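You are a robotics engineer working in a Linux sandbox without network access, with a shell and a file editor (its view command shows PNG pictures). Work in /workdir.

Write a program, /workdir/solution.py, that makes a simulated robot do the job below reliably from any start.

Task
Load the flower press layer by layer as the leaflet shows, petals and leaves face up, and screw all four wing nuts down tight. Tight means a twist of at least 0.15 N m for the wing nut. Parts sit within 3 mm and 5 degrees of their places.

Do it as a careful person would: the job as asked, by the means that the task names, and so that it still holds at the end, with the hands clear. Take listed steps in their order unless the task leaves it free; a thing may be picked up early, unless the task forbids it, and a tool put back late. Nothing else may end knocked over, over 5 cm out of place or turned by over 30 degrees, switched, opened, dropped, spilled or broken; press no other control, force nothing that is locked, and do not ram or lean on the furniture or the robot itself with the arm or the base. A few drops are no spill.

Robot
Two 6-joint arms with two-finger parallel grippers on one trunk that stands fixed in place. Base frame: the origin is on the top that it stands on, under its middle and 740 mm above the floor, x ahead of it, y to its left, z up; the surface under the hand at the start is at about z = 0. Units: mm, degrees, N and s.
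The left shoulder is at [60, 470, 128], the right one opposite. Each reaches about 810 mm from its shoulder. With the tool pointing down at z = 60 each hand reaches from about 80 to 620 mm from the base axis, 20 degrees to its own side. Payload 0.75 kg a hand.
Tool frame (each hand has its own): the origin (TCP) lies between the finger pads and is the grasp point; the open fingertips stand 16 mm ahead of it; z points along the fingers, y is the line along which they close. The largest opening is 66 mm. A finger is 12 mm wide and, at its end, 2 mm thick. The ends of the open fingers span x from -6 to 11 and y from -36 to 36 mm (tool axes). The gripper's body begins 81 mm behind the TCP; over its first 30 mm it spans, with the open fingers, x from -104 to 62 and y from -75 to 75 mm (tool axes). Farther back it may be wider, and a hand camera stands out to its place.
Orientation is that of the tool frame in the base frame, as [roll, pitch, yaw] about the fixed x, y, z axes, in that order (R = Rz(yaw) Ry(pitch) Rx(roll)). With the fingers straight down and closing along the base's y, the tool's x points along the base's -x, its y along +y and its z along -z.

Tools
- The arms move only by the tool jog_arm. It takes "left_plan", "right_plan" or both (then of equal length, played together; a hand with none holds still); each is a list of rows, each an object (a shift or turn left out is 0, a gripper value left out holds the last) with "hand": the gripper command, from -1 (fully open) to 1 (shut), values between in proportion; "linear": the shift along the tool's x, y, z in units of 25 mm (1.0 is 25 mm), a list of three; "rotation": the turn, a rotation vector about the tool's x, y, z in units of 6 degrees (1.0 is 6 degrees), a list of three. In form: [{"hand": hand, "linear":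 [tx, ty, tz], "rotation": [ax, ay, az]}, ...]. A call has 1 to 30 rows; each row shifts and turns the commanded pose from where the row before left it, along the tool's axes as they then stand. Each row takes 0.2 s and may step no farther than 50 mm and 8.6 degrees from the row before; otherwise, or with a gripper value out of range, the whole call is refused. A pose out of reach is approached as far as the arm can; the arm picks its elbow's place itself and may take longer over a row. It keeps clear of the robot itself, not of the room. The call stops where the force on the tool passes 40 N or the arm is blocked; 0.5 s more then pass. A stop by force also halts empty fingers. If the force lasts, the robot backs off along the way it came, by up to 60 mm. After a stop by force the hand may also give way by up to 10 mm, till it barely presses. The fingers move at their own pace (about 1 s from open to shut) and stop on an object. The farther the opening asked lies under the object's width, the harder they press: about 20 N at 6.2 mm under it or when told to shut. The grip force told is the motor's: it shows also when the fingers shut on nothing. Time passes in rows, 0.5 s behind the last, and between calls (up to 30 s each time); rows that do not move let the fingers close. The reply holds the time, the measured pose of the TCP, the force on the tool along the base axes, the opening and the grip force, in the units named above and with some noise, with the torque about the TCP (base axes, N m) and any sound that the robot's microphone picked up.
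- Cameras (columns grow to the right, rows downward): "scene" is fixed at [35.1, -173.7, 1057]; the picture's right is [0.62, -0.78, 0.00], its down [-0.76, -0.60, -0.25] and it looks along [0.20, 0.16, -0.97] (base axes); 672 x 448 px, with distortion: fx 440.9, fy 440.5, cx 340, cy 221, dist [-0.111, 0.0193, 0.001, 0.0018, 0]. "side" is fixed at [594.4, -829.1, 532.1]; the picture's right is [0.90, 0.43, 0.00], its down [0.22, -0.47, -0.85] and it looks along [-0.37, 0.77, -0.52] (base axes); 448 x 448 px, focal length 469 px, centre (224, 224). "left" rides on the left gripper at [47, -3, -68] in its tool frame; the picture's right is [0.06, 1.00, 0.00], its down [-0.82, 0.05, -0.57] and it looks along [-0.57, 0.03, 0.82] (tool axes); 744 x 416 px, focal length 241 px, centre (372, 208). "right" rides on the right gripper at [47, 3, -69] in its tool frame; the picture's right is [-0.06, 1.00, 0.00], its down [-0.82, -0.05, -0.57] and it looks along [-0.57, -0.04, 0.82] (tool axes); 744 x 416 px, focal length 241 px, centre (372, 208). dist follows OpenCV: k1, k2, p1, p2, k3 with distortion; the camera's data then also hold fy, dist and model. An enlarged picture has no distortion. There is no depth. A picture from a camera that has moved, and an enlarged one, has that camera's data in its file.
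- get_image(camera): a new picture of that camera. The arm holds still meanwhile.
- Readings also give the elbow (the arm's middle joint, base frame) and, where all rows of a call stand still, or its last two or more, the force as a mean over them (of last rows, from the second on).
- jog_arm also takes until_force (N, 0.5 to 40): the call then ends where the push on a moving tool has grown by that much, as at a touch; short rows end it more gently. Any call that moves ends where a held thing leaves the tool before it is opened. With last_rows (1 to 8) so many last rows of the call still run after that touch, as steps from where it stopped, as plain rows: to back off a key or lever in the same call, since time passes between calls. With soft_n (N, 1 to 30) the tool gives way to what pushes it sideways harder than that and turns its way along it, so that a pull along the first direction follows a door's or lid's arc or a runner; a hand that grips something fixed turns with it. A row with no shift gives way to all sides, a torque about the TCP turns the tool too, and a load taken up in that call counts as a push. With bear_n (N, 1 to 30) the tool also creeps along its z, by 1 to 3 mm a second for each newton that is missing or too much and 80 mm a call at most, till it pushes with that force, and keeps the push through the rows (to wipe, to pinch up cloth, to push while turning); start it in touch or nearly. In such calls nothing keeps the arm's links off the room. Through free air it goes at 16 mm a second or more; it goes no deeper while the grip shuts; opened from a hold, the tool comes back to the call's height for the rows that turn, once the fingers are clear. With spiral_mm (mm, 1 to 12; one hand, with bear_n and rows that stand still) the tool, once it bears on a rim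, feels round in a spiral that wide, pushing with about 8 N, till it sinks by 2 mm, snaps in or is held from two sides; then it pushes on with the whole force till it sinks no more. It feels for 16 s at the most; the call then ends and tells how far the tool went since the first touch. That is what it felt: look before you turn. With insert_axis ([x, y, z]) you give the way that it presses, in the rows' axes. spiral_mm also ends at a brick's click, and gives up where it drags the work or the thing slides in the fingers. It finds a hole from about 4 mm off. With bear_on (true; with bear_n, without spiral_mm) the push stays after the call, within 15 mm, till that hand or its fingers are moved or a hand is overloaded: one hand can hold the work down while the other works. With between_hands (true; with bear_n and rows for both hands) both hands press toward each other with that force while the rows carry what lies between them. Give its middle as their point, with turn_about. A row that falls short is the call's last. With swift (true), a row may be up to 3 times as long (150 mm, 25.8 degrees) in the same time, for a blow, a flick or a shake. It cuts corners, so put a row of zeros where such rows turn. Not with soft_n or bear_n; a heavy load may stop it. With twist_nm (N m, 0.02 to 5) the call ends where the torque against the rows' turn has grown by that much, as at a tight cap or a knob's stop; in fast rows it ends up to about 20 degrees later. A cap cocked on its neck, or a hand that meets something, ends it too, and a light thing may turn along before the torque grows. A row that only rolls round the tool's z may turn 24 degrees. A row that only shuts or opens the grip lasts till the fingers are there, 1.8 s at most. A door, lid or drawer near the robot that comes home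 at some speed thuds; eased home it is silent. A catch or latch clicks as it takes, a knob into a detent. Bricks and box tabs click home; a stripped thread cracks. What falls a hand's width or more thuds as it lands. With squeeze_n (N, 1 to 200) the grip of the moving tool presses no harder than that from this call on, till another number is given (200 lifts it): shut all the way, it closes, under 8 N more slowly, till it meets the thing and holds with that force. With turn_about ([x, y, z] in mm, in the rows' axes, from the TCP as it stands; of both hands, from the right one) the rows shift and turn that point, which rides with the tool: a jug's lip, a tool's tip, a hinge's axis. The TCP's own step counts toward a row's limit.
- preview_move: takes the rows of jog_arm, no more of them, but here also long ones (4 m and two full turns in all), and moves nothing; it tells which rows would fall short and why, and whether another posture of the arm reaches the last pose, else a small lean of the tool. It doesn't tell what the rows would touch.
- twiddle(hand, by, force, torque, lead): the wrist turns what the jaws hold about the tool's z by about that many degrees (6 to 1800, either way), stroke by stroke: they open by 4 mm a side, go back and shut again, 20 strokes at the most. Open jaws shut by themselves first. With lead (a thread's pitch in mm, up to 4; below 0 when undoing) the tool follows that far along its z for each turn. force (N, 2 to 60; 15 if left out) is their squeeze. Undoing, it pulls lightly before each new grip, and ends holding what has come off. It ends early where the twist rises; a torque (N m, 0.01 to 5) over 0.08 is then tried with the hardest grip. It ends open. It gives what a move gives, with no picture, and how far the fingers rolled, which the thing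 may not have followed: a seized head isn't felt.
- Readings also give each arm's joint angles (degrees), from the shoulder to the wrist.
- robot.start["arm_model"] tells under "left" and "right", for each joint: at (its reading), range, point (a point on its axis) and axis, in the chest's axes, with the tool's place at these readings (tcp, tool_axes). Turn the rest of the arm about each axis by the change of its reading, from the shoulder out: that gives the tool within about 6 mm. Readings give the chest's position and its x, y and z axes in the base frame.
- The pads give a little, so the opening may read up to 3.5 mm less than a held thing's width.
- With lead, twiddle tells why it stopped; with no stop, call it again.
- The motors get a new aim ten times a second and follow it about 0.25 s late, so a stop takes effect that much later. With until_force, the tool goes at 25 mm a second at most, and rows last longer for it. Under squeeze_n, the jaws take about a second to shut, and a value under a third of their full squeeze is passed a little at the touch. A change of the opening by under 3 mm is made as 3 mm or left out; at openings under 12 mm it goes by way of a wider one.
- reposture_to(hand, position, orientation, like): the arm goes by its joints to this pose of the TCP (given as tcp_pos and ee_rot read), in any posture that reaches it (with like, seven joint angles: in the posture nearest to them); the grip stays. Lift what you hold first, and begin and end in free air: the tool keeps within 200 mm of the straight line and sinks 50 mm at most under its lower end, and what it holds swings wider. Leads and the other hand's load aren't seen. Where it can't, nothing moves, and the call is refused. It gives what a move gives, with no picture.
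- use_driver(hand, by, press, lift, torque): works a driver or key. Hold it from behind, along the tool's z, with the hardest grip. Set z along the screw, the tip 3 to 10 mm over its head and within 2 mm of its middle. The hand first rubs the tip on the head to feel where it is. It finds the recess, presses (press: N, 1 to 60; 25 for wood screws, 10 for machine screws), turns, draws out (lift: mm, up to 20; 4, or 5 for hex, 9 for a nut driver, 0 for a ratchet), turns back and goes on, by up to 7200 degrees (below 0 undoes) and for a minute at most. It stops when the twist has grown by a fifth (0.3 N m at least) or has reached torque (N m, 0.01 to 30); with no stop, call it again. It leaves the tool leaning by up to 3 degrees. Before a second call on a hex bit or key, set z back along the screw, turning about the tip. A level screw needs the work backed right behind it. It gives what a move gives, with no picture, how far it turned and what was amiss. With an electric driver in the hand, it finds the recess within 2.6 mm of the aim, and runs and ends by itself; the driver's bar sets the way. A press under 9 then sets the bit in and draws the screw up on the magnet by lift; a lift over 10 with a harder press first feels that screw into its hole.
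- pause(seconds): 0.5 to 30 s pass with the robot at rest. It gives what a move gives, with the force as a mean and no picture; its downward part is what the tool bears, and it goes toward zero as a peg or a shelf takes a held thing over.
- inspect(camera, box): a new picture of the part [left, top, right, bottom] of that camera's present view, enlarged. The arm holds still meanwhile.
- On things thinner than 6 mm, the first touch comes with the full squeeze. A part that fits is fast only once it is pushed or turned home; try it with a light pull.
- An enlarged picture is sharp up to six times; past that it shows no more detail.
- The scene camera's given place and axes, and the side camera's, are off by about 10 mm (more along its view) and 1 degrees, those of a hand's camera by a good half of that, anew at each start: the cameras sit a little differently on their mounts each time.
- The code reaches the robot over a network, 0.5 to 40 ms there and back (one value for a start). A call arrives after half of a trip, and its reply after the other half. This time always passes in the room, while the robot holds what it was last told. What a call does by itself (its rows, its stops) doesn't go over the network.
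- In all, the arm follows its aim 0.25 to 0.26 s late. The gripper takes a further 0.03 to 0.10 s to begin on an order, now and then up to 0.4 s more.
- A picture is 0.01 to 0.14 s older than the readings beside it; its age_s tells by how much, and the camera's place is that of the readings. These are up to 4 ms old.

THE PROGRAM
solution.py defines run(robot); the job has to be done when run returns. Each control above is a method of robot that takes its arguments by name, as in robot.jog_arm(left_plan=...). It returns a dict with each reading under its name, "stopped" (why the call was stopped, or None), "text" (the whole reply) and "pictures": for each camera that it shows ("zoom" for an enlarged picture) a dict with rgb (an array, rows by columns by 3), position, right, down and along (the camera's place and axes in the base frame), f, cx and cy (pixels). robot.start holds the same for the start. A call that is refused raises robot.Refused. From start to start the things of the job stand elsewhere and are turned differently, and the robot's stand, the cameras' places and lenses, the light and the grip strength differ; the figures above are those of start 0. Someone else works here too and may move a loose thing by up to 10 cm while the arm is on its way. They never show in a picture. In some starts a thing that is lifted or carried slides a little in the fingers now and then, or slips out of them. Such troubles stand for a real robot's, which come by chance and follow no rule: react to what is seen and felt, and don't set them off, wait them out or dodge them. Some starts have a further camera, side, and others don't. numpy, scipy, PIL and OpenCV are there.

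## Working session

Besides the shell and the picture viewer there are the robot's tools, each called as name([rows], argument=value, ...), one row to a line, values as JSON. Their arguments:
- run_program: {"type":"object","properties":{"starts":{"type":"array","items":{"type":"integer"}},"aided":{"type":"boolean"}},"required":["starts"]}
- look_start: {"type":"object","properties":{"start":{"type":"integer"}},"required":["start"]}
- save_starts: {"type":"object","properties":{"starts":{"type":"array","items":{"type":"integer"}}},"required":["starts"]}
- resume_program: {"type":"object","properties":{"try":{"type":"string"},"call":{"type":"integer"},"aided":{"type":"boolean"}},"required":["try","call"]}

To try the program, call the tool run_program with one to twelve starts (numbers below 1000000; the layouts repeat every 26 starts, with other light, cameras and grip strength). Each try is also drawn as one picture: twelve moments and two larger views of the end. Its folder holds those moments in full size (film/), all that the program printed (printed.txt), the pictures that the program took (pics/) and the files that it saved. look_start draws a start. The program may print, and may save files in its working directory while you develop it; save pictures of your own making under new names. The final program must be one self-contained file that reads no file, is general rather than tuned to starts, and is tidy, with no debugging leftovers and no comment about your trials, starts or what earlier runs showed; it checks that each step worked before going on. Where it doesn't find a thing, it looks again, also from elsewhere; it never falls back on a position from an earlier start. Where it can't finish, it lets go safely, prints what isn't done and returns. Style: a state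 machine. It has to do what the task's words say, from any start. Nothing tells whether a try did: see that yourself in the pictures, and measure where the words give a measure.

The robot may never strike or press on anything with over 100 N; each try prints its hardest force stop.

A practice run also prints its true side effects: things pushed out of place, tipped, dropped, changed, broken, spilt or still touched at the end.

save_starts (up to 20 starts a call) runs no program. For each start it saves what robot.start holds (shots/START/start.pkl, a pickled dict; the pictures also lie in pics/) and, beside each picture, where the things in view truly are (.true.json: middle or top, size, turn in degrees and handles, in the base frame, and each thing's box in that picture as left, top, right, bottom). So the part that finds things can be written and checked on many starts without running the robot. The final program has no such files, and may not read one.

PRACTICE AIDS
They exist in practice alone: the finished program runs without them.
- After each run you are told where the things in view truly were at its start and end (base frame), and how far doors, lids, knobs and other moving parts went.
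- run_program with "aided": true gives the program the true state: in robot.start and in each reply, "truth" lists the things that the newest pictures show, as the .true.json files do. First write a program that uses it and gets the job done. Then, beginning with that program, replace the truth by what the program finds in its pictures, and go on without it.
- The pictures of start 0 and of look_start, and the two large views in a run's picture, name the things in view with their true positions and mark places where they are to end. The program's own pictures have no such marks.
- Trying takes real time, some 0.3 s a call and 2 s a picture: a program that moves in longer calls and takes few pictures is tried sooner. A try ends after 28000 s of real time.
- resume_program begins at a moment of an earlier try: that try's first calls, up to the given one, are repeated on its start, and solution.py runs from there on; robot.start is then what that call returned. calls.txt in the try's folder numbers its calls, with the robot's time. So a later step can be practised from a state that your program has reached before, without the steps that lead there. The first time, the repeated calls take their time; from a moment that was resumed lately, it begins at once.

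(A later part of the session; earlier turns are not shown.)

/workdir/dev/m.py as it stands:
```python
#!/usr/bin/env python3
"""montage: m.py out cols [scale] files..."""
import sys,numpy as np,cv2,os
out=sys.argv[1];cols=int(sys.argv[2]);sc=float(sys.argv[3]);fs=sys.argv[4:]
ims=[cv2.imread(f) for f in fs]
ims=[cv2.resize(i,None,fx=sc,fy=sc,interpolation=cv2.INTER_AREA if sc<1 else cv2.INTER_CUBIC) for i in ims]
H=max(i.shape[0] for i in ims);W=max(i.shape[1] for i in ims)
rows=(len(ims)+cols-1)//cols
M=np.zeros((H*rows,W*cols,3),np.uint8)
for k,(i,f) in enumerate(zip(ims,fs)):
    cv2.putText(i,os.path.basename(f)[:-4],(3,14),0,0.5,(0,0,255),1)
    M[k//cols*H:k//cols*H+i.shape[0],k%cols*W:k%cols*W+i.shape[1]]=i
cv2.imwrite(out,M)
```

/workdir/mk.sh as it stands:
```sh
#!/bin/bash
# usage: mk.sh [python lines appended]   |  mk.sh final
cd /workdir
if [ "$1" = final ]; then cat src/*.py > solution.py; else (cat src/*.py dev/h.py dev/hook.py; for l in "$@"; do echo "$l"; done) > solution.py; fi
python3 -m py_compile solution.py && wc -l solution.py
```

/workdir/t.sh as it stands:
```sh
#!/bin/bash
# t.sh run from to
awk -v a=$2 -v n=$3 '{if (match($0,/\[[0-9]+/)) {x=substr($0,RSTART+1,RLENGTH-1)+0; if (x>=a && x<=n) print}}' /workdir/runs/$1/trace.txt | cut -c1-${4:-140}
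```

```bash
cd /workdir && for r in 071 072; do grep -E '==|!!|search_press|fit_small' runs/${r}_start215/trace.txt | cut -c1-110; done; ./mk.sh 'STOP_AT=lambda j: j.setbacks>4 or len(j.press.layers)>4' 'RESUME="/workdir/runs/059_start215/st/0183_LAY_LAYER.pkl"' 'FIX=lambda j: (setattr(j,"press_searched",True),SHEET_DROPS(j,[(12,14,0),(8,0,0),(-8,2,0),(-15,-10,5),(0,27,0)]))'
```

```text
[810 1224s] == START_NUT right L9 C4 N1 (190.7 -58.6 -0.1 y-126.0 t0.0)
[827 1254s] !! TROUBLE practice drop (14, 3, 28)
[827 1254s] == RECOVER right L9 C4 N1 (190.7 -58.6 -0.1 y-126.0 t0.0)
[834 1270s] == FIND_PRESS right L9 C4 N1 (190.7 -58.6 -0.1 y-126.0 t0.0)
[838 1274s] == SURVEY right L9 C4 N1 (189.2 -61.0 0.0 y-125.3 t0.0)
    [841] fit_small_part wing_nut s=0.86 n=108 (316.9 -284.7 7.0 y90.0 t90.1) 
    [854] fit_small_part wing_nut s=0.86 n=150 (215.2 -424.2 6.0 y-122.7 t88.3) 
[858 1303s] == CHECK_STUD right L9 C4 N1 (189.2 -61.0 0.0 y-125.3 t0.0)
[861 1307s] == SEARCH_PRESS right L9 C4 N1 (190.3 -60.0 0.8 y-125.2 t0.0)
    [865] fit_small_part wing_nut s=0.46 n=135 (177.0 -75.8 68.0 y134.3 t115.1) 
[865 1311s] == FETCH_PART right L9 C4 N1 (190.3 -60.0 0.8 y-125.2 t0.0)
    [891] fit_small_part wing_nut s=0.94 n=217 (320.1 -286.6 0.4 y16.3 t0.2) 
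[891 1348s] == START_NUT right L9 C4 N1 (190.3 -60.0 0.8 y-125.2 t0.0)
[924 1407s] == RUN_DOWN right L9 C4 N2 (190.4 -59.2 1.2 y-125.1 t0.0)
[810 1224s] == START_NUT right L9 C4 N1 (190.7 -58.6 -0.1 y-126.0 t0.0)
[827 1254s] !! TROUBLE practice drop (-52, -22, 19)
[827 1254s] == RECOVER right L9 C4 N1 (190.7 -58.6 -0.1 y-126.0 t0.0)
[834 1269s] == FIND_PRESS right L9 C4 N1 (190.7 -58.6 -0.1 y-126.0 t0.0)
[838 1274s] == SURVEY right L9 C4 N1 (190.1 -60.6 0.0 y-125.4 t0.0)
    [841] fit_small_part wing_nut s=0.88 n=109 (316.8 -284.5 7.1 y90.1 t89.9) 
    [854] fit_small_part wing_nut s=0.91 n=149 (215.2 -423.7 6.0 y-122.5 t88.1) 
[858 1302s] == CHECK_STUD right L9 C4 N1 (190.1 -60.6 0.0 y-125.4 t0.0)
[861 1306s] == SEARCH_PRESS right L9 C4 N1 (190.4 -60.1 0.8 y-125.2 t0.0)
    [865] fit_small_part wing_nut s=0.92 n=180 (190.8 -6.7 64.4 y-16.3 t90.6) 
[865 1310s] == FETCH_PART right L9 C4 N1 (190.4 -60.1 0.8 y-125.2 t0.0)
    [891] fit_small_part wing_nut s=0.92 n=151 (244.5 -212.4 6.5 y95.6 t90.1) 
[891 1348s] == FETCH_PART right L9 C4 N1 (190.4 -60.1 0.8 y-125.2 t0.0)
    [920] fit_small_part wing_nut s=0.95 n=217 (249.5 -216.0 0.3 y46.7 t0.2) 
[920 1394s] == START_NUT right L9 C4 N1 (190.4 -60.1 0.8 y-125.2 t0.0)
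[956 1457s] == RUN_DOWN right L9 C4 N2 (190.2 -59.7 1.1 y-125.2 t0.0)
2417 solution.py
```

resume_program(try="059_start215", call=183)

```text
start 215: the program ran to its end; ended at 644 s after 187 calls; force stops 1, the hardest at 49 N; side effects: none; picture: runs/073_start215/film.png
truly, at the start (base frame, mm): press base middle [127.0, -61.0, 37.0], turned 102.0 degrees; press card middle [252.0, 125.0, 18.0], turned 2.0 degrees; blotter middle [422.0, 225.0, 17.0], turned 2.0 degrees; press card middle [246.0, 215.0, 18.0], turned 4.0 degrees; blotter middle [411.0, 405.0, 17.0], turned 5.0 degrees; press card middle [240.0, 304.0, 18.0], turned 5.0 degrees; blotter middle [427.0, 136.0, 17.0], turned 5.0 degrees; press card middle [235.0, 394.0, 18.0], turned 2.0 degrees; press pad middle [416.0, 315.0, 19.0], turned 4.0 degrees; top board middle [435.0, -305.0, 19.0], turned -127.0 degrees; collar middle [270.0, -387.0, 5.0], turned 34.0 degrees; collar middle [265.0, -440.0, 5.0], turned -133.0 degrees; collar middle [305.0, -120.0, 5.0], turned 145.0 degrees; collar middle [455.0, -117.0, 5.0], turned 174.0 degrees; wing nut middle [151.0, -217.0, 7.0], turned 41.0 degrees; wing nut middle [233.0, -246.0, 7.0], turned 21.0 degrees
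truly, at the end (base frame, mm): press base middle [194.0, -46.0, 37.0], turned 56.0 degrees; press card middle [161.0, -3.0, 21.0], turned -11.0 degrees; blotter middle [422.0, 225.0, 17.0], turned 2.0 degrees; press card middle [250.0, 216.0, 18.0], turned 3.0 degrees; blotter middle [411.0, 405.0, 17.0], turned 5.0 degrees; press card middle [240.0, 304.0, 18.0], turned 5.0 degrees; blotter middle [427.0, 136.0, 17.0], turned 5.0 degrees; press card middle [235.0, 394.0, 18.0], turned 2.0 degrees; press pad middle [416.0, 315.0, 19.0], turned 4.0 degrees; top board middle [435.0, -305.0, 19.0], turned -127.0 degrees; collar middle [270.0, -387.0, 5.0], turned 34.0 degrees; collar middle [265.0, -440.0, 5.0], turned -133.0 degrees; collar middle [305.0, -120.0, 5.0], turned 145.0 degrees; collar middle [455.0, -117.0, 5.0], turned 174.0 degrees; wing nut middle [151.0, -217.0, 7.0], turned 41.0 degrees; wing nut middle [233.0, -246.0, 7.0], turned 21.0 degrees
[207] LAY_LAYER: practice drop (12, 14, 0)
   [264] jog_arm stopped: stopped in row 10 (left hand): the force on the tool passed its limit at 49 N (the readings are from after the stop); the commanded pose is now the me
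[264] LAY_LAYER: stopped in row 10 (left hand): the force on the tool passed its limit at 49 N (the readings are from after the stop); the commanded pose is now the measured one
[296] LAY_LAYER: there is no room for the hand
[331] LAY_LAYER: the fingers missed the card
[370] LAY_LAYER: the fingers missed the card
stop at RECOVER 370 644.2
calls 370 time 644.2
```

```bash
cd /workdir && ./t.sh 073_start215 228 372 | grep -vE 'find_sheets|parts|find_press' | cut -c1-130; sed -n '/^25[0-9] \|^26[0-6] /p' runs/073_start215/log.txt | cut -c1-200; R=runs/073_start215; python3 dev/m.py v/a.jpg 3 0.8 $(ls $R/ov/*card.jpg | awk -F/ '{split($4,a,"_"); n=a[1]+0; if ((n>=236 && n<=264) || (n>=292&&n<=331)) print}' | head -12)
```

```text
[232 382s] == SIGHT_PRESS left L0 C0 N0 (189.6 -57.9 0.0 y-126.2 t0.0)
    [234] sight_press card s=0.36 n=423 (191.4 -61.2 23.5 y-127.3 t0.2) 
    [235] sight press s=0.62 n=492 (188.7 -58.8 0.1 y-126.3 t0.4) 
[235 388s] == SEARCH_PRESS left L0 C0 N0 (189.0 -59.2 0.1 y-126.3 t0.0)
    [239] fit_askew card s=0.59 n=291 (202.0 -62.9 27.3 y-127.4 t18.7) 
[239 396s] == LAY_LAYER left L0 C0 N0 (189.0 -59.2 0.1 y-126.3 t0.0)
    [241] pick card s=0.96 n=434 (244.5 214.8 17.0 y3.5 t0.1) 
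    [244] pick card s=0.99 n=450 (244.5 214.7 16.9 y3.4 t0.1) 
[248 411s]    creep 4 calls, miss [-0.71 -0.21  0.05]
    [252] check_load card s=0.99 n=357 (242.0 217.9 30.9 y3.5 t1.4) 
    [255] check_load card s=0.99 n=354 (110.5 5.8 99.4 y53.2 t0.3) 
    [256] lay_layer press s=0.95 n=258 (189.1 -59.2 -0.1 y-126.3 t0.2) 
    [258] check_load card s=0.92 n=355 (187.7 -55.9 99.8 y53.4 t0.4) 
    [261] check_load card s=0.96 n=356 (188.9 -59.4 81.2 y53.7 t0.3) 
    [263] check_load card s=0.99 n=355 (188.7 -60.0 64.1 y53.8 t0.1) 
[264 431s] !! TROUBLE stopped in row 10 (left hand): the force on the tool passed its limit at 49 N (the readings are from after t
[264 431s] == RECOVER left L0 C0 N0 (189.0 -59.2 0.1 y-126.3 t0.0)
[272 445s] == FIND_PRESS left L0 C0 N0 (189.0 -59.2 0.1 y-126.3 t0.0)
[276 451s] == SURVEY left L0 C0 N0 (189.2 -58.1 0.0 y-126.2 t0.0)
[290 481s] == SIGHT_PRESS left L0 C0 N0 (189.2 -58.1 0.0 y-126.2 t0.0)
    [292] sight_press card s=0.34 n=421 (191.4 -61.4 22.8 y-127.6 t0.3) 
    [293] sight press s=0.69 n=493 (188.8 -58.8 0.2 y-126.2 t0.3) 
[293 487s] == SEARCH_PRESS left L0 C0 N0 (189.2 -59.0 0.2 y-126.2 t0.0)
    [296] fit_askew card s=0.98 n=302 (188.7 -43.0 39.8 y-136.8 t35.3) 
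[296 493s] == LAY_LAYER left L0 C0 N0 (189.2 -59.0 0.2 y-126.2 t0.0)
[296 493s] !! TROUBLE there is no room for the hand
[296 493s] == RECOVER left L0 C0 N0 (189.2 -59.0 0.2 y-126.2 t0.0)
[297 495s] == FIND_PRESS left L0 C0 N0 (189.2 -59.0 0.2 y-126.2 t0.0)
[300 497s] == SURVEY left L0 C0 N0 (189.2 -57.4 0.0 y-126.3 t0.0)
[316 529s] == SIGHT_PRESS left L0 C0 N0 (189.2 -57.4 0.0 y-126.3 t0.0)
    [318] sight_press card s=0.31 n=423 (184.2 -56.2 22.5 y-124.7 t0.2) 
    [319] sight press s=0.69 n=489 (188.8 -58.8 -0.0 y-126.3 t0.3) 
[319 536s] == SEARCH_PRESS left L0 C0 N0 (189.1 -59.0 -0.0 y-126.3 t0.0)
    [322] fit_askew card s=0.97 n=303 (188.8 -43.2 40.0 y-136.6 t35.3) 
[322 542s] == LAY_LAYER left L0 C0 N0 (189.1 -59.0 -0.0 y-126.3 t0.0)
    [324] pick card s=0.99 n=304 (188.5 -43.5 39.8 y-136.9 t34.3) 
    [327] pick card s=0.99 n=365 (188.3 -44.0 40.0 y-136.8 t34.7) 
[328 557s]    creep 1 calls, miss [ 0.27 -0.92  8.13]
[331 563s] !! TROUBLE the fingers missed the card
[331 563s] == RECOVER left L0 C0 N0 (189.1 -59.0 -0.0 y-126.3 t0.0)
[333 566s] == FIND_PRESS left L0 C0 N0 (189.1 -59.0 -0.0 y-126.3 t0.0)
[338 576s] == SURVEY left L0 C0 N0 (189.3 -55.9 0.0 y-124.6 t0.0)
[354 610s] == SIGHT_PRESS left L0 C0 N0 (189.3 -55.9 0.0 y-124.6 t0.0)
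    [356] sight_press card s=0.36 n=419 (191.5 -60.0 22.6 y-125.6 t0.3) 
    [357] sight press s=0.69 n=493 (188.8 -57.2 -0.0 y-124.7 t0.4) 
[357 616s] == SEARCH_PRESS left L0 C0 N0 (189.2 -57.4 -0.0 y-124.7 t0.0)
    [360] fit_askew card s=0.94 n=308 (185.2 -37.8 39.1 y-141.6 t33.6) 
[360 623s] == LAY_LAYER left L0 C0 N0 (189.2 -57.4 -0.0 y-124.7 t0.0)
    [362] pick card s=0.97 n=312 (185.2 -38.3 39.3 y-141.7 t32.9) 
    [364] pick card s=0.95 n=367 (184.9 -38.5 39.3 y-141.9 t33.1) 
    [366] pick card s=0.97 n=369 (185.0 -38.6 39.4 y-141.9 t32.8) 
[367 637s]    creep 1 calls, miss [ 1.14 -0.91  6.19]
[370 644s] !! TROUBLE the fingers missed the card
[370 644s] == RECOVER left L0 C0 N0 (189.2 -57.4 -0.0 y-124.7 t0.0)
250 jog_arm 412.7 left 1 {'squeeze_n': 5} [251.7, 213.4, 32.0] [41.7, 14.5, 0.0, 114.7, 20.2, 67.9, 39.7] [-0.7, 0.4, 0.5] [0.13, 0.12, -0.07] 59.8 2.9
251 jog_arm 414.3 left 5 {} [249.4, 214.7, 45.9] [41.7, 13.0, 0.0, 113.9, 20.0, 71.0, 40.7] [1.4, -0.2, -5.6] [-0.14, -0.11, 0.11] 59.8 2.8
252 get_image 414.3 left 0 {}      
253 jog_arm 415.7 left 4 {} [250.2, 213.6, 82.1] [41.7, 9.6, 0.0, 110.7, 19.5, 77.5, 42.4] [0.7, -0.5, -4.2] [-0.11, -0.08, 0.05] 59.8 2.8
254 jog_arm 419.0 left 14 {} [116.7, 9.6, 114.9] [74.9, 14.1, 0.0, 96.7, 23.0, 56.7, 122.5] [-1.7, 5.9, -0.3] [0.15, -0.01, -0.09] 59.8 2.8
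255 get_image 419.0 left 0 {}      
256 inspect 419.0 left 0 {}      
257 jog_arm 421.3 left 8 {} [194.8, -50.8, 116.1] [67.8, 29.4, 0.0, 72.6, 23.0, 67.3, 118.7] [-4.6, 9.8, -0.3] [-0.17, -0.03, 0.08] 59.8 3.3
258 get_image 421.3 left 0 {}      
259 jog_arm 423.7 left 9 {} [196.3, -56.5, 102.1] [67.8, 30.7, 0.0, 73.4, 23.7, 64.4, 117.5] [0.0, -0.9, 3.8] [0.18, 0.01, -0.07] 59.8 3.4
260 jog_arm 426.0 left 9 {} [196.4, -54.3, 97.4] [67.8, 30.9, 0.0, 73.7, 23.6, 64.4, 117.6] [-0.1, -1.3, 2.5] [0.12, 0.01, -0.06] 59.8 2.9
261 get_image 426.0 left 0 {}      
262 jog_arm 428.2 left 8 {} [196.5, -55.2, 80.2] [67.7, 32.2, 0.0, 75.0, 24.2, 62.4, 116.8] [0.3, -0.1, 2.7] [0.19, 0.01, -0.1] 59.8 2.9
263 get_image 428.2 left 0 {}      
264 jog_arm 430.7 left 10 {} [198.0, -57.1, 75.9] [67.3, 31.9, 0.0, 77.0, 26.4, 59.4, 113.8] [0.1, 1.7, 2.8] [0.08, 0.17, -0.13] 59.4 4.4 stopped in row 10 (left hand): the force on the tool passed it
265 jog_arm 432.3 left 5 {} [197.1, -56.0, 123.0] [67.3, 29.9, 0.0, 70.8, 24.3, 68.0, 118.2] [0.5, -1.8, -5.4] [-0.13, 0.01, 0.11] 59.8 4.9
266 reposture_to 433.0 left 0 {'hand': 'left'} [196.6, -55.4, 122.3] [67.3, 29.9, 0.0, 71.0, 24.4, 68.0, 118.1] [3.4, -8.0, 0.8] [0.0, 0.07, 0.0] 59.8 5.3
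```

View /workdir/v/a.jpg

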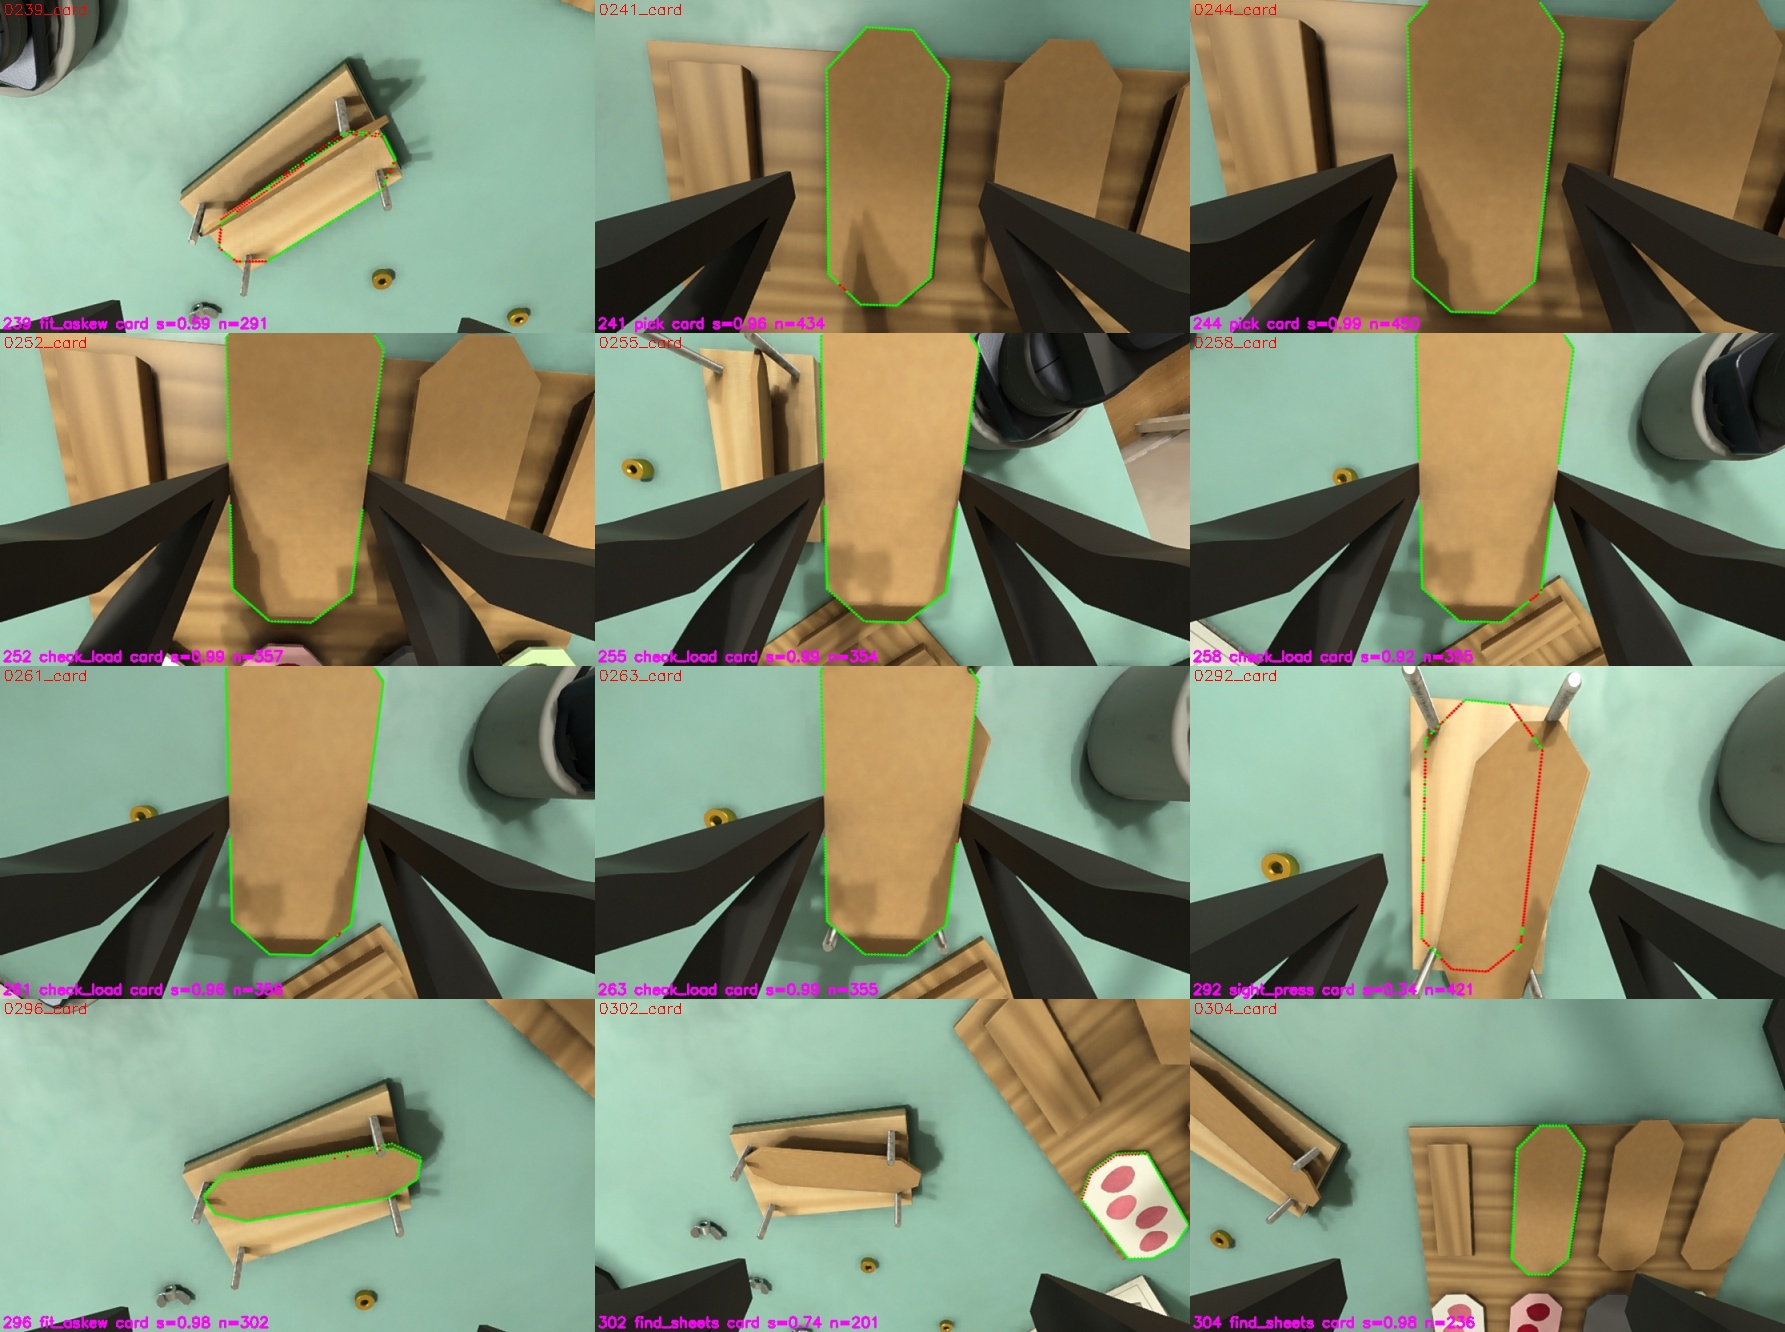

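```bash
cd /workdir && cat mk.sh && ls runs | tail -20 && wc -l src/*.py && ls dev
```

```text
#!/bin/bash
# usage: mk.sh [python lines appended]   |  mk.sh final
cd /workdir
if [ "$1" = final ]; then cat src/*.py > solution.py; else (cat src/*.py dev/h.py dev/hook.py; for l in "$@"; do echo "$l"; done) > solution.py; fi
python3 -m py_compile solution.py && wc -l solution.py
059_start215
059_start218
059_start219
059_start220
059_start224
059_start227
060_start215
061_start215
062_start215
063_start215
064_start215
065_start215
066_start215
067_start215
068_start215
069_start215
070_start215
071_start215
072_start215
073_start215
   148 src/a_geometry.py
   263 src/b_things.py
   175 src/c_shot.py
   152 src/d_kin.py
    87 src/e_a_room.py
   304 src/e_b_arm.py
   160 src/f_find.py
   111 src/g_plan.py
   859 src/h_job.py
  2259 total
base0.py
bot1.py
c1.py
c2.py
d1.py
d2.py
d3.py
d4.py
e1.py
e2.py
e3.py
e4.py
e5.py
exp.py
f1.py
f2.py
f3.py
f4.py
f4b.py
f5.py
f6.py
f7.py
f8.py
g1.py
g2.py
g3.py
h.py
hook.py
k1.py
kin.py
l0.py
m.py
n0.py
n1.py
n2.py
n3.py
n4.py
n5.py
n6.py
n7.py
n8.py
ov.py
p0.py
p1.py
p2.py
p3.py
p4.py
plot.py
room.py
s1.py
s2.py
slips.py
sub.py
t1.py
t2.py
vis0.py
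x.py
```

```bash
cd /workdir && sed -n 1,430p src/h_job.py
```

```text
# ---------------------------------------------------------------------------
# The job
# ---------------------------------------------------------------------------
SURE = 0.6
PARKING = {"left": shift(335, 470, 260) @ pointing_down(0), "right": shift(290, -520, 260) @ pointing_down(0)}
LOOKOUTS = {"left": [(160, 120), (290, 120), (420, 120), (420, 340), (480, 470), (290, 370), (190, 320)],
            "right": [(280, -170), (150, 80), (270, 50), (440, 20), (450, -170),
                      (450, -400), (280, -400), (110, -330), (110, -130)]}
FREE_FIELD = (186, 0, 558, 208)
WRIST_ROLL = np.array([0, 0, 0, 0, 0, 1.0])
TIGHT = 0.35  # N m; well over what is asked, since the reading includes the wrist's friction
SLIP = 40  # degrees that the fingers slip on a tight nut before they meet its wings


class State(enum.Enum):
    PREPARE = enum.auto()
    CHOOSE = enum.auto()
    FIND_PRESS = enum.auto()
    CALIBRATE = enum.auto()
    SURVEY = enum.auto()
    MOVE_PRESS = enum.auto()
    MAKE_ROOM = enum.auto()
    TURN_OVER = enum.auto()
    SIGHT_PRESS = enum.auto()
    SEARCH_PRESS = enum.auto()
    LAY_LAYER = enum.auto()
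    FETCH_PART = enum.auto()
    CHECK_STUD = enum.auto()
    SET_COLLAR = enum.auto()
    START_NUT = enum.auto()
    RUN_DOWN = enum.auto()
    TIGHTEN = enum.auto()
    RECOVER = enum.auto()
    FINISH = enum.auto()
    DONE = enum.auto()


class Job:
    """A state machine. Each state is the method of its name and returns the next
    state. A step that does not work raises Trouble; that, a refused call or any
    other error leads to RECOVER."""

    def __init__(self, robot):
        self.robot, self.room, self.press, self.parts = robot, Room(), Press(), []
        self.left, self.right = Arm(robot, "left", self.room), Arm(robot, "right", self.room)
        self.arm = self.right
        self.calibration = Calibration([self.left.body, self.right.body])
        self.calibrated, self.surveyed, self.mat = set(), set(), {}
        self.press_found, self.sighted_by = False, None
        self.stud_checked, self.press_searched = True, True
        self.drags_left, self.choices, self.troubles = 10, Counter(), Counter()
        self.tight = set()
        self.attempts, self.lost_at = [], None
        self.state = State.PREPARE

    def run(self):
        while self.state is not State.DONE:
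            try:
                self.state = getattr(self, self.state.name.lower())()
            except Exception as trouble:
                print(f"{self.state.name}: {trouble}")
                self.troubles[self.press.progress] += 1
                self.state = State.DONE if self.state is State.FINISH else State.RECOVER

    @property
    def setbacks(self):
        """How many troubles there have been with the present step."""
        return self.troubles[self.press.progress]

    @property
    def sure(self):
        """The score from which a loose part counts as seen. A shiny one may mirror the mat and never fit well."""
        return SURE - 0.05 * min(self.setbacks, 3)

    # -- The states ---------------------------------------------------------

    def prepare(self):
        """Parks the arms, and finds from the fingers how each camera sits."""
        for arm in (self.right, self.left):
            arm.opening = 40
            arm.travel(PARKING[arm.side])
            shot = arm.shoot(box=(272, 104, 472, 216))
            shot.clear[3:-3, 3:-3] = 1
            shape, doubt = fingers(arm.gap), (8, 8, 0.6, 0.6)
            rough = (Fit(shot, shape, arm.tool @ shift(z=z), 10, 0, doubt) for z in (0, -8, 8))
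            fit = best_fit(Fit(shot, shape, fit.pose, 2, 0, doubt) for fit in rough)
            if fit.score > 0.7:
                self.calibration.add(arm.body, fit, False)
            arm.grip(OPEN)
        return State.CHOOSE

    def choose(self):
        """Takes the first thing that is still to be done."""
        press = self.press
        self.mind()
        self.choices[press.progress] += 1
        if self.choices[press.progress] > 70:
            return State.FINISH
        if not self.press_found:
            return State.FIND_PRESS
        sheets_left = press.wanted in SHEETS
        misplaced = self.drags_left and not press.collars and awkwardness(press.pose, sheets_left) > (
            25 if press.layers else 8)
        with_left = sheets_left and (press.pose[1, 3] > 0 or not misplaced)
        for arm in [self.right] + [self.left] * bool(with_left):
            if arm not in self.surveyed:
                self.use(arm)
                return State.SURVEY if arm in self.calibrated else State.CALIBRATE
        hemmed_in = [] if misplaced or press.collars else self.hemmed_in()
        if any(self.can_grip(part) for part in hemmed_in):
            return State.MAKE_ROOM
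        if misplaced or (hemmed_in and self.drags_left):
            return State.MOVE_PRESS
        self.use(self.left if sheets_left else self.right)
        if press.loose:
            return State.RUN_DOWN
        if press.wanted:
            return self.choose_for_next_part()
        return State.TIGHTEN if len(self.tight) < 4 else State.FINISH

    def choose_for_next_part(self):
        """What is to be done first so that the next part goes on."""
        kind, kinds = self.press.wanted, [part.kind for part in self.parts]
        if kind in LEAFLET and self.sighted_by is not self.arm:
            return State.SIGHT_PRESS
        if not self.stud_checked:
            return State.CHECK_STUD
        if kinds.count(kind) < ORDER[self.press.progress:].count(kind):
            if kind in (PINK, GREEN, WHITE) and UPTURNED in kinds:
                return State.TURN_OVER
            if not self.press_searched:
                return State.SEARCH_PRESS
        if kind in LEAFLET:
            return State.LAY_LAYER
        part = self.next_part()
        grip = self.choose_grip(part)
        if part.lies or part.turns_in(grip) or tilt_of(grip) < 179:
            return State.FETCH_PART
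        return State.SET_COLLAR if kind is COLLAR else State.START_NUT

    def find_press(self):
        """Looks for the press where it was last, and then all over the table."""
        press = self.press
        places = [] if press.pose is None else [(self.arm, press.pose[:2, 3])]
        for arm, place in places + [(self.right, place) for place in self.lookouts("right")]:
            self.use(arm)
            rough = arm not in self.calibrated
            for guess in self.hunt_press(self.overlook(place)):
                shot = arm.shoot_at(press.shape, guess, 30)
                fit = fit_wood(shot, press.shape, guess, [0, 1] if press.collars else range(2, 6), rough)
                if press.wanted is BOARD:
                    closed = fit_wood(shot, Press(LEAFLET).shape, guess, [6, 7], rough)
                    if closed.score > max(0.72, fit.score):
                        fit = closed
                        press.layers.append(BOARD)
                unmoved = self.setbacks and press.pose is not None and apart(fit.pose, press.pose) < 4
                if fit.score > (SURE if unmoved else 0.72) and (
                        press.layers or fit.score > fit_wood(shot, BOARD.shape, guess, [1], rough).score):
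                    press.pose = level(*fit.pose[:2, 3], 0, yaw_of(fit.pose))
                    if not press.layers:
                        self.calibration.new_place(press.pose)
                        self.calibration.add(arm.body, fit, True)
                        press.pose = self.calibration.places[-1]
                    self.press_found, self.sighted_by = True, None
                    return State.CHOOSE
        raise Trouble("the press is not to be seen")

    def calibrate(self):
        """Looks at the bare base from the postures that tell most about the arm's errors.
        That also corrects the other arm, so what it has surveyed is out of date."""
        arm, calibration = self.arm, self.calibration
        views = []
        for yaw, lean, distance in itertools.product(range(-180, 180, 30), (-10, 5, 20, 35), (230, 320, 420)):
            tool = arm.viewpoint(carry(self.press.pose, [0, 0, 30]), yaw, lean, distance)
            if tool[2, 3] > 130 and arm.effort(tool) < 22 and not self.room.intrusion(carry(tool, HAND_POINTS), 30):
                views.append((tool, distance))
        misses = 0
        while calibration.count(arm.body) < 8:
            views = [view for view in views if arm.solve(view[0]) is not None]
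            if misses > 4 or not views:
                raise Trouble("the views of the base do not agree")
            count, base = calibration.count(arm.body), calibration.places[-1]
            gains = [calibration.gain(arm.body, arm.body.joints(tool), distance) if count > 1
                     else -abs(distance - 320) - abs(arm.body.joints(tool)[[3, 5]]).sum() for tool, distance in views]
            arm.travel(views.pop(np.argmax(gains))[0])
            if not count:
                guesses = self.hunt_press(arm.shoot(box=FREE_FIELD))
                base = min(guesses, key=lambda guess: apart(guess, base), default=base)
            shot = arm.shoot_at(BASE, base, 12 if count > 2 else 40)
            if count > 2:
                fit = Fit(shot, BASE, base, 6, 2, (6, 4, 1.5, 2))
            else:
                guess = Fit(shot, BASE, base, 30, 8, (20, 10, 4, 8), warm=True).pose
                fit = fit_wood(shot, BASE, guess, range(2, 6), True)
            if fit.score > 0.72:
                calibration.add(arm.body, fit, True)
            misses += calibration.count(arm.body) <= count
        self.press.pose = calibration.places[-1]
        self.calibrated.add(arm)
        self.surveyed.clear()
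        self.room.forget()
        return State.CHOOSE

    def survey(self):
        """Finds the parts on this arm's side, and where the table is free."""
        arm = self.arm
        others = [part for part in self.parts if (part.kind in SHEETS) == (arm is self.right)]
        shots, found = [], []
        for place in self.lookouts(arm.side):
            shots.append(self.overlook(place))
            if arm is self.left:
                self.find_sheets(shots[-1], found)
            else:
                self.find_board(shots[-1], found)
                self.find_small_parts(shots[-1], found)
        self.parts = others + found
        for shot in shots:
            self.room.carve(shot, [self.press] + [part for part in self.parts if part.on_table])
        self.room.build()
        self.surveyed.add(arm)
        return State.CHOOSE

    def move_press(self):
        """Pulls the press by a stud toward where the arms work well, after clearing its way."""
        press = self.press
        arms = [arm for arm in (self.right, self.left) if arm in self.calibrated]
        parts = [part for part in self.parts if part.on_table]
        stuck = [part for part in parts if part.kind in SHEETS or not self.can_grip(part)]
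        self.mind()
        try:
            pulls, blocking = plan_drag(press, arms, parts, stuck, press.wanted in SHEETS)
        except Trouble:
            self.drags_left = 0
            return State.CHOOSE
        if blocking:
            self.use(self.right)
            self.set_aside(blocking[0], [pose for pull in pulls for pose in pull.path])
            return State.CHOOSE
        pull, arm = pulls[0], pulls[0].arm
        self.use(arm)
        self.drags_left -= 1

        def on_stud(height):
            return shift(*press.stud(pull.number)[:2, 3], height) @ pull.grip

        arm.opening = 26
        arm.travel(on_stud(STUD_TOP - press.top + 20))
        for slack in (8, 2, 2):
            self.sight(slack)
            if slack > 2 or apart(arm.tool, on_stud(0)) > 1.2:
                arm.settle(on_stud(STUD_TOP - press.top), 0.8)
        self.go_down(on_stud(0))
        arm.grip(0, squeeze_n=200)
        if arm.gap < 3:
            raise Trouble("the fingers missed the stud")
        self.press_found, held = False, arm.tool
        way = pull.end - pull.start
        for share in np.r_[np.linspace(0, 1, 2 + int(pull.length / 25))[1:], 1, 1]:
            trailing = arm.goal[:3, 3] - arm.tool[:3, 3]
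            if np.linalg.norm(trailing) > 35 or arm.send(arm.line(shift(*(way * share + 0.8 * trailing)) @ held, 12)):
                break
        press.pose = Pull(press.pose, pull.number, shift(*(arm.tool - held)[:2, 3]) @ press.pose).path[-1]
        arm.play([arm.joints - arm.lag] * 2)
        arm.grip(26)
        arm.rise(130)
        return State.CHOOSE

    def make_room(self):
        """Takes a part away from beside the press while the hand still gets at it."""
        self.use(self.right)
        part = next(filter(self.can_grip, self.hemmed_in()), None)
        if part:
            self.set_aside(part, [self.press.pose])
        return State.CHOOSE

    def turn_over(self):
        """Stands a blotter that fell face down on its end, past upright, so that it sinks onto its back."""
        arm = self.arm
        part = next(part for part in self.parts if part.kind is UPTURNED)
        grip = self.choose_grip(part)
        put = shift(50) @ pinch(62, 0, 78, 3.5)
        others = [other.pose for other in self.parts + [self.press] if other is not part]

        def lack_of_room(place):
            spine = carry(place, at_height([(x, 0) for x in range(-75, 76, 30)], 0))
            return (max(0, 55 - self.room.at(self.room.space, spine).min())
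                    + max(0, 150 - min(apart(point, pose) for point in spine for pose in others)) / 2)

        def effort(place):
            again = min(arm.effort(place @ turn(2, flip) @ layer_grip(UPTURNED)) for flip in (0, 180))
            return again + sum(arm.effort(place @ put @ shift(z=z)) for z in (0, -90)) / 2

        places = [level(*(shift(*SHOULDERS["left"]) @ turn(2, heading) @ shift(reach))[:2, 3], 0, yaw)
                  for reach in range(240, 481, 30) for heading in range(-96, 1, 6) for yaw in range(0, 360, 20)]
        place = easiest([(3 * lack_of_room(place), place) for place in places], effort, 300)
        self.pick(part, grip)
        arm.travel(shift(z=45) @ place @ put)
        self.go_down(place @ put, 6)
        self.let_go(place)
        arm.play(arm.line(arm.goal @ shift(z=-90), 12))
        arm.rise(150)
        self.lost_at = place[:2, 3]
        self.surveyed.discard(arm)
        return State.CHOOSE

    def sight_press(self):
        """Measures the press from the posture in which the next layer will be laid,
        and counts that layer if it is there already."""
        arm, press, kind = self.arm, self.press, self.press.wanted
        arm.opening = kind.opening
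        arm.travel(self.seat(layer_grip(kind)) @ shift(z=STUD_TOP + 28) @ layer_grip(kind))
        bottom = press.top
        fit = self.spot(kind.shape, press.pose @ shift(z=bottom), 5, (2, 1.5, 1, 2), 2)
        if fit.score > SURE and (fit.share([1]) > 0.4 if kind is BOARD else kind_of_sheet(fit, self.mat[arm]) is kind):
            press.layers.append(kind)
        self.sight(5)
        place = press.pose @ shift(z=bottom)
        if press.top > bottom and np.linalg.norm(to_twist(inverse(place) @ fit.pose)[:3]) > 3.5:
            press.layers.pop()
        if press.top > bottom:
            self.parts = [part for part in self.parts if apart(part.pose, place) > 20]
        elif any(apart(part.pose, place) < 5 for part in self.parts):
            raise Trouble(f"the {kind.name} does not lie in its place")
        self.sighted_by = arm if (press.wanted in SHEETS) == (kind in SHEETS) else None
        return State.CHOOSE

    def search_press(self):
        """Looks whether a part that is missing has fallen onto the press."""
        arm, press, kind = self.arm, self.press, self.press.wanted
        self.press_searched = True
        self.overlook(press.pose[:2, 3])
        shot = arm.shoot_at(press.shape, press.pose, 30)
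        if kind in LEAFLET:
            fit = fit_askew(shot, press)
            there = fit.score > 0.72 and (kind is BOARD or kind_of_sheet(fit, self.mat[arm]) is kind)
        else:
            point = speck_on_board(shot, press)
            fit = point is not None and fit_small_part(arm.shoot_at(NUT.shape, shift(*point), 15), kind, point)
            there = fit and fit.score > self.sure
        if there:
            self.parts.append(Part(kind, fit.pose))
            self.lost_at = fit.pose[:2, 3]
        return State.CHOOSE

    def lay_layer(self):
        """Takes the next sheet or the board, and lets it down between or over the studs."""
        arm, press, kind = self.arm, self.press, self.press.wanted
        part = self.next_part()
        grip = self.choose_grip(part)
        seat, self.sighted_by = self.seat(grip), None
        self.pick(part, grip)
        over = seat @ shift(z=STUD_TOP + 30)
        if kind is not BOARD:
            arm.travel(easiest([(0, over @ shift(y=side) @ grip) for side in (-100, 100)],
                               lambda tool: arm.effort(tool) + apart(tool, arm.tool) / 50))
            self.check_load()
            fit = self.spot(press.shape, press.pose, 5, (3, 2, 0.7, 2), 2)
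            if fit.score < 0.45 or apart(fit.pose, press.pose) > 3.5:
                raise Trouble("the press is not where it was")
        arm.travel(over @ grip)
        for _ in range(3):
            self.line_up(seat @ shift(z=STUD_TOP + 8), grip)
            if self.thread(seat @ shift(z=STUD_TOP - 10)):
                break
            arm.rise(arm.tool[2, 3] + 25, 8)
        else:
            raise Trouble(f"the {kind.name} catches on the studs")
        jut = -carry(inverse(arm.hold), finger_points(arm.gap))[:, 2].min()
        self.go_down(seat @ shift(z=press.top + (-2 if kind is BOARD else 1.5 + max(0, jut))) @ inverse(arm.hold), 6)
        if kind is BOARD:
            tips = Shape([stud(place, press.top + BOARD.height) for place in STUDS], [], board_solids(press.top))
            shot = arm.shoot_at(tips, seat, 10)
            if best_fit(Fit(shot, tips, seat, slack, 0, (2, 2, 1, 1)) for slack in (0, 3)).score < 0.45:
                raise Trouble("the studs do not show through the board")
        self.let_go(seat @ shift(z=press.top))
        arm.lift_off()
        return State.SIGHT_PRESS

    def fetch_part(self):
        """Brings the next collar or nut to where, and as, it can be taken from straight above."""
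        self.set_aside(self.next_part(), [self.press.pose])
        return State.CHOOSE

    def check_stud(self):
        """Looks whether the collar or nut that was last in the hand is on its stud after all."""
        arm, foot = self.arm, self.press.stud(self.press.free_stud)
        arm.opening = OPEN
        tools = [(abs(wrap(yaw - 50 * self.setbacks)) / 10, shift(*foot[:2, 3]) @ pinch(STUD_TOP + 30, yaw, 0, 0))
                 for yaw in range(0, 360, 15)]
        arm.travel(easiest(tools, arm.effort))
        self.sight(10)
        self.count_part()
        self.stud_checked = True
        return State.CHOOSE

    def set_collar(self):
        """Lets a collar down over a stud."""
        arm, press = self.arm, self.press
        part, number = self.next_part(), press.free_stud
        self.pick(part, self.choose_grip(part))
        for _ in range(3):
            foot, tool = self.hold_over(number, 0)
            arm.lower(shift(z=press.top + 4 - STUD_TOP - 6) @ tool, 4)
            self.check_load()
            middle = carry(inverse(foot) @ arm.carried, UP * 4.5)
            if apart(middle, UP) < 3 and middle[2] < STUD_TOP - 1:
                break
            arm.rise(arm.tool[2, 3] + 25, 8)
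        else:
            raise Trouble("the collar catches on the stud")
        self.let_go(foot @ shift(z=press.top))
        self.parts.remove(part)
        arm.rise(110)
        if not self.count_part():
            raise Trouble("the collar is not on its stud")
        return State.CHOOSE

    def start_nut(self):
        """Sets an upright nut on a stud and turns it till the thread has taken it."""
        arm, press = self.arm, self.press
        part, number = self.next_part(), press.free_stud
        self.pick(part, self.choose_grip(part))
        for _ in range(3):
            foot, tool = self.hold_over(number, -130)
            self.go_down(shift(z=-10) @ tool, 3)
            self.roll(160, 12)
            place = foot @ shift(z=STUD_TOP - 2)
            fit = self.spot_nut(number)
```

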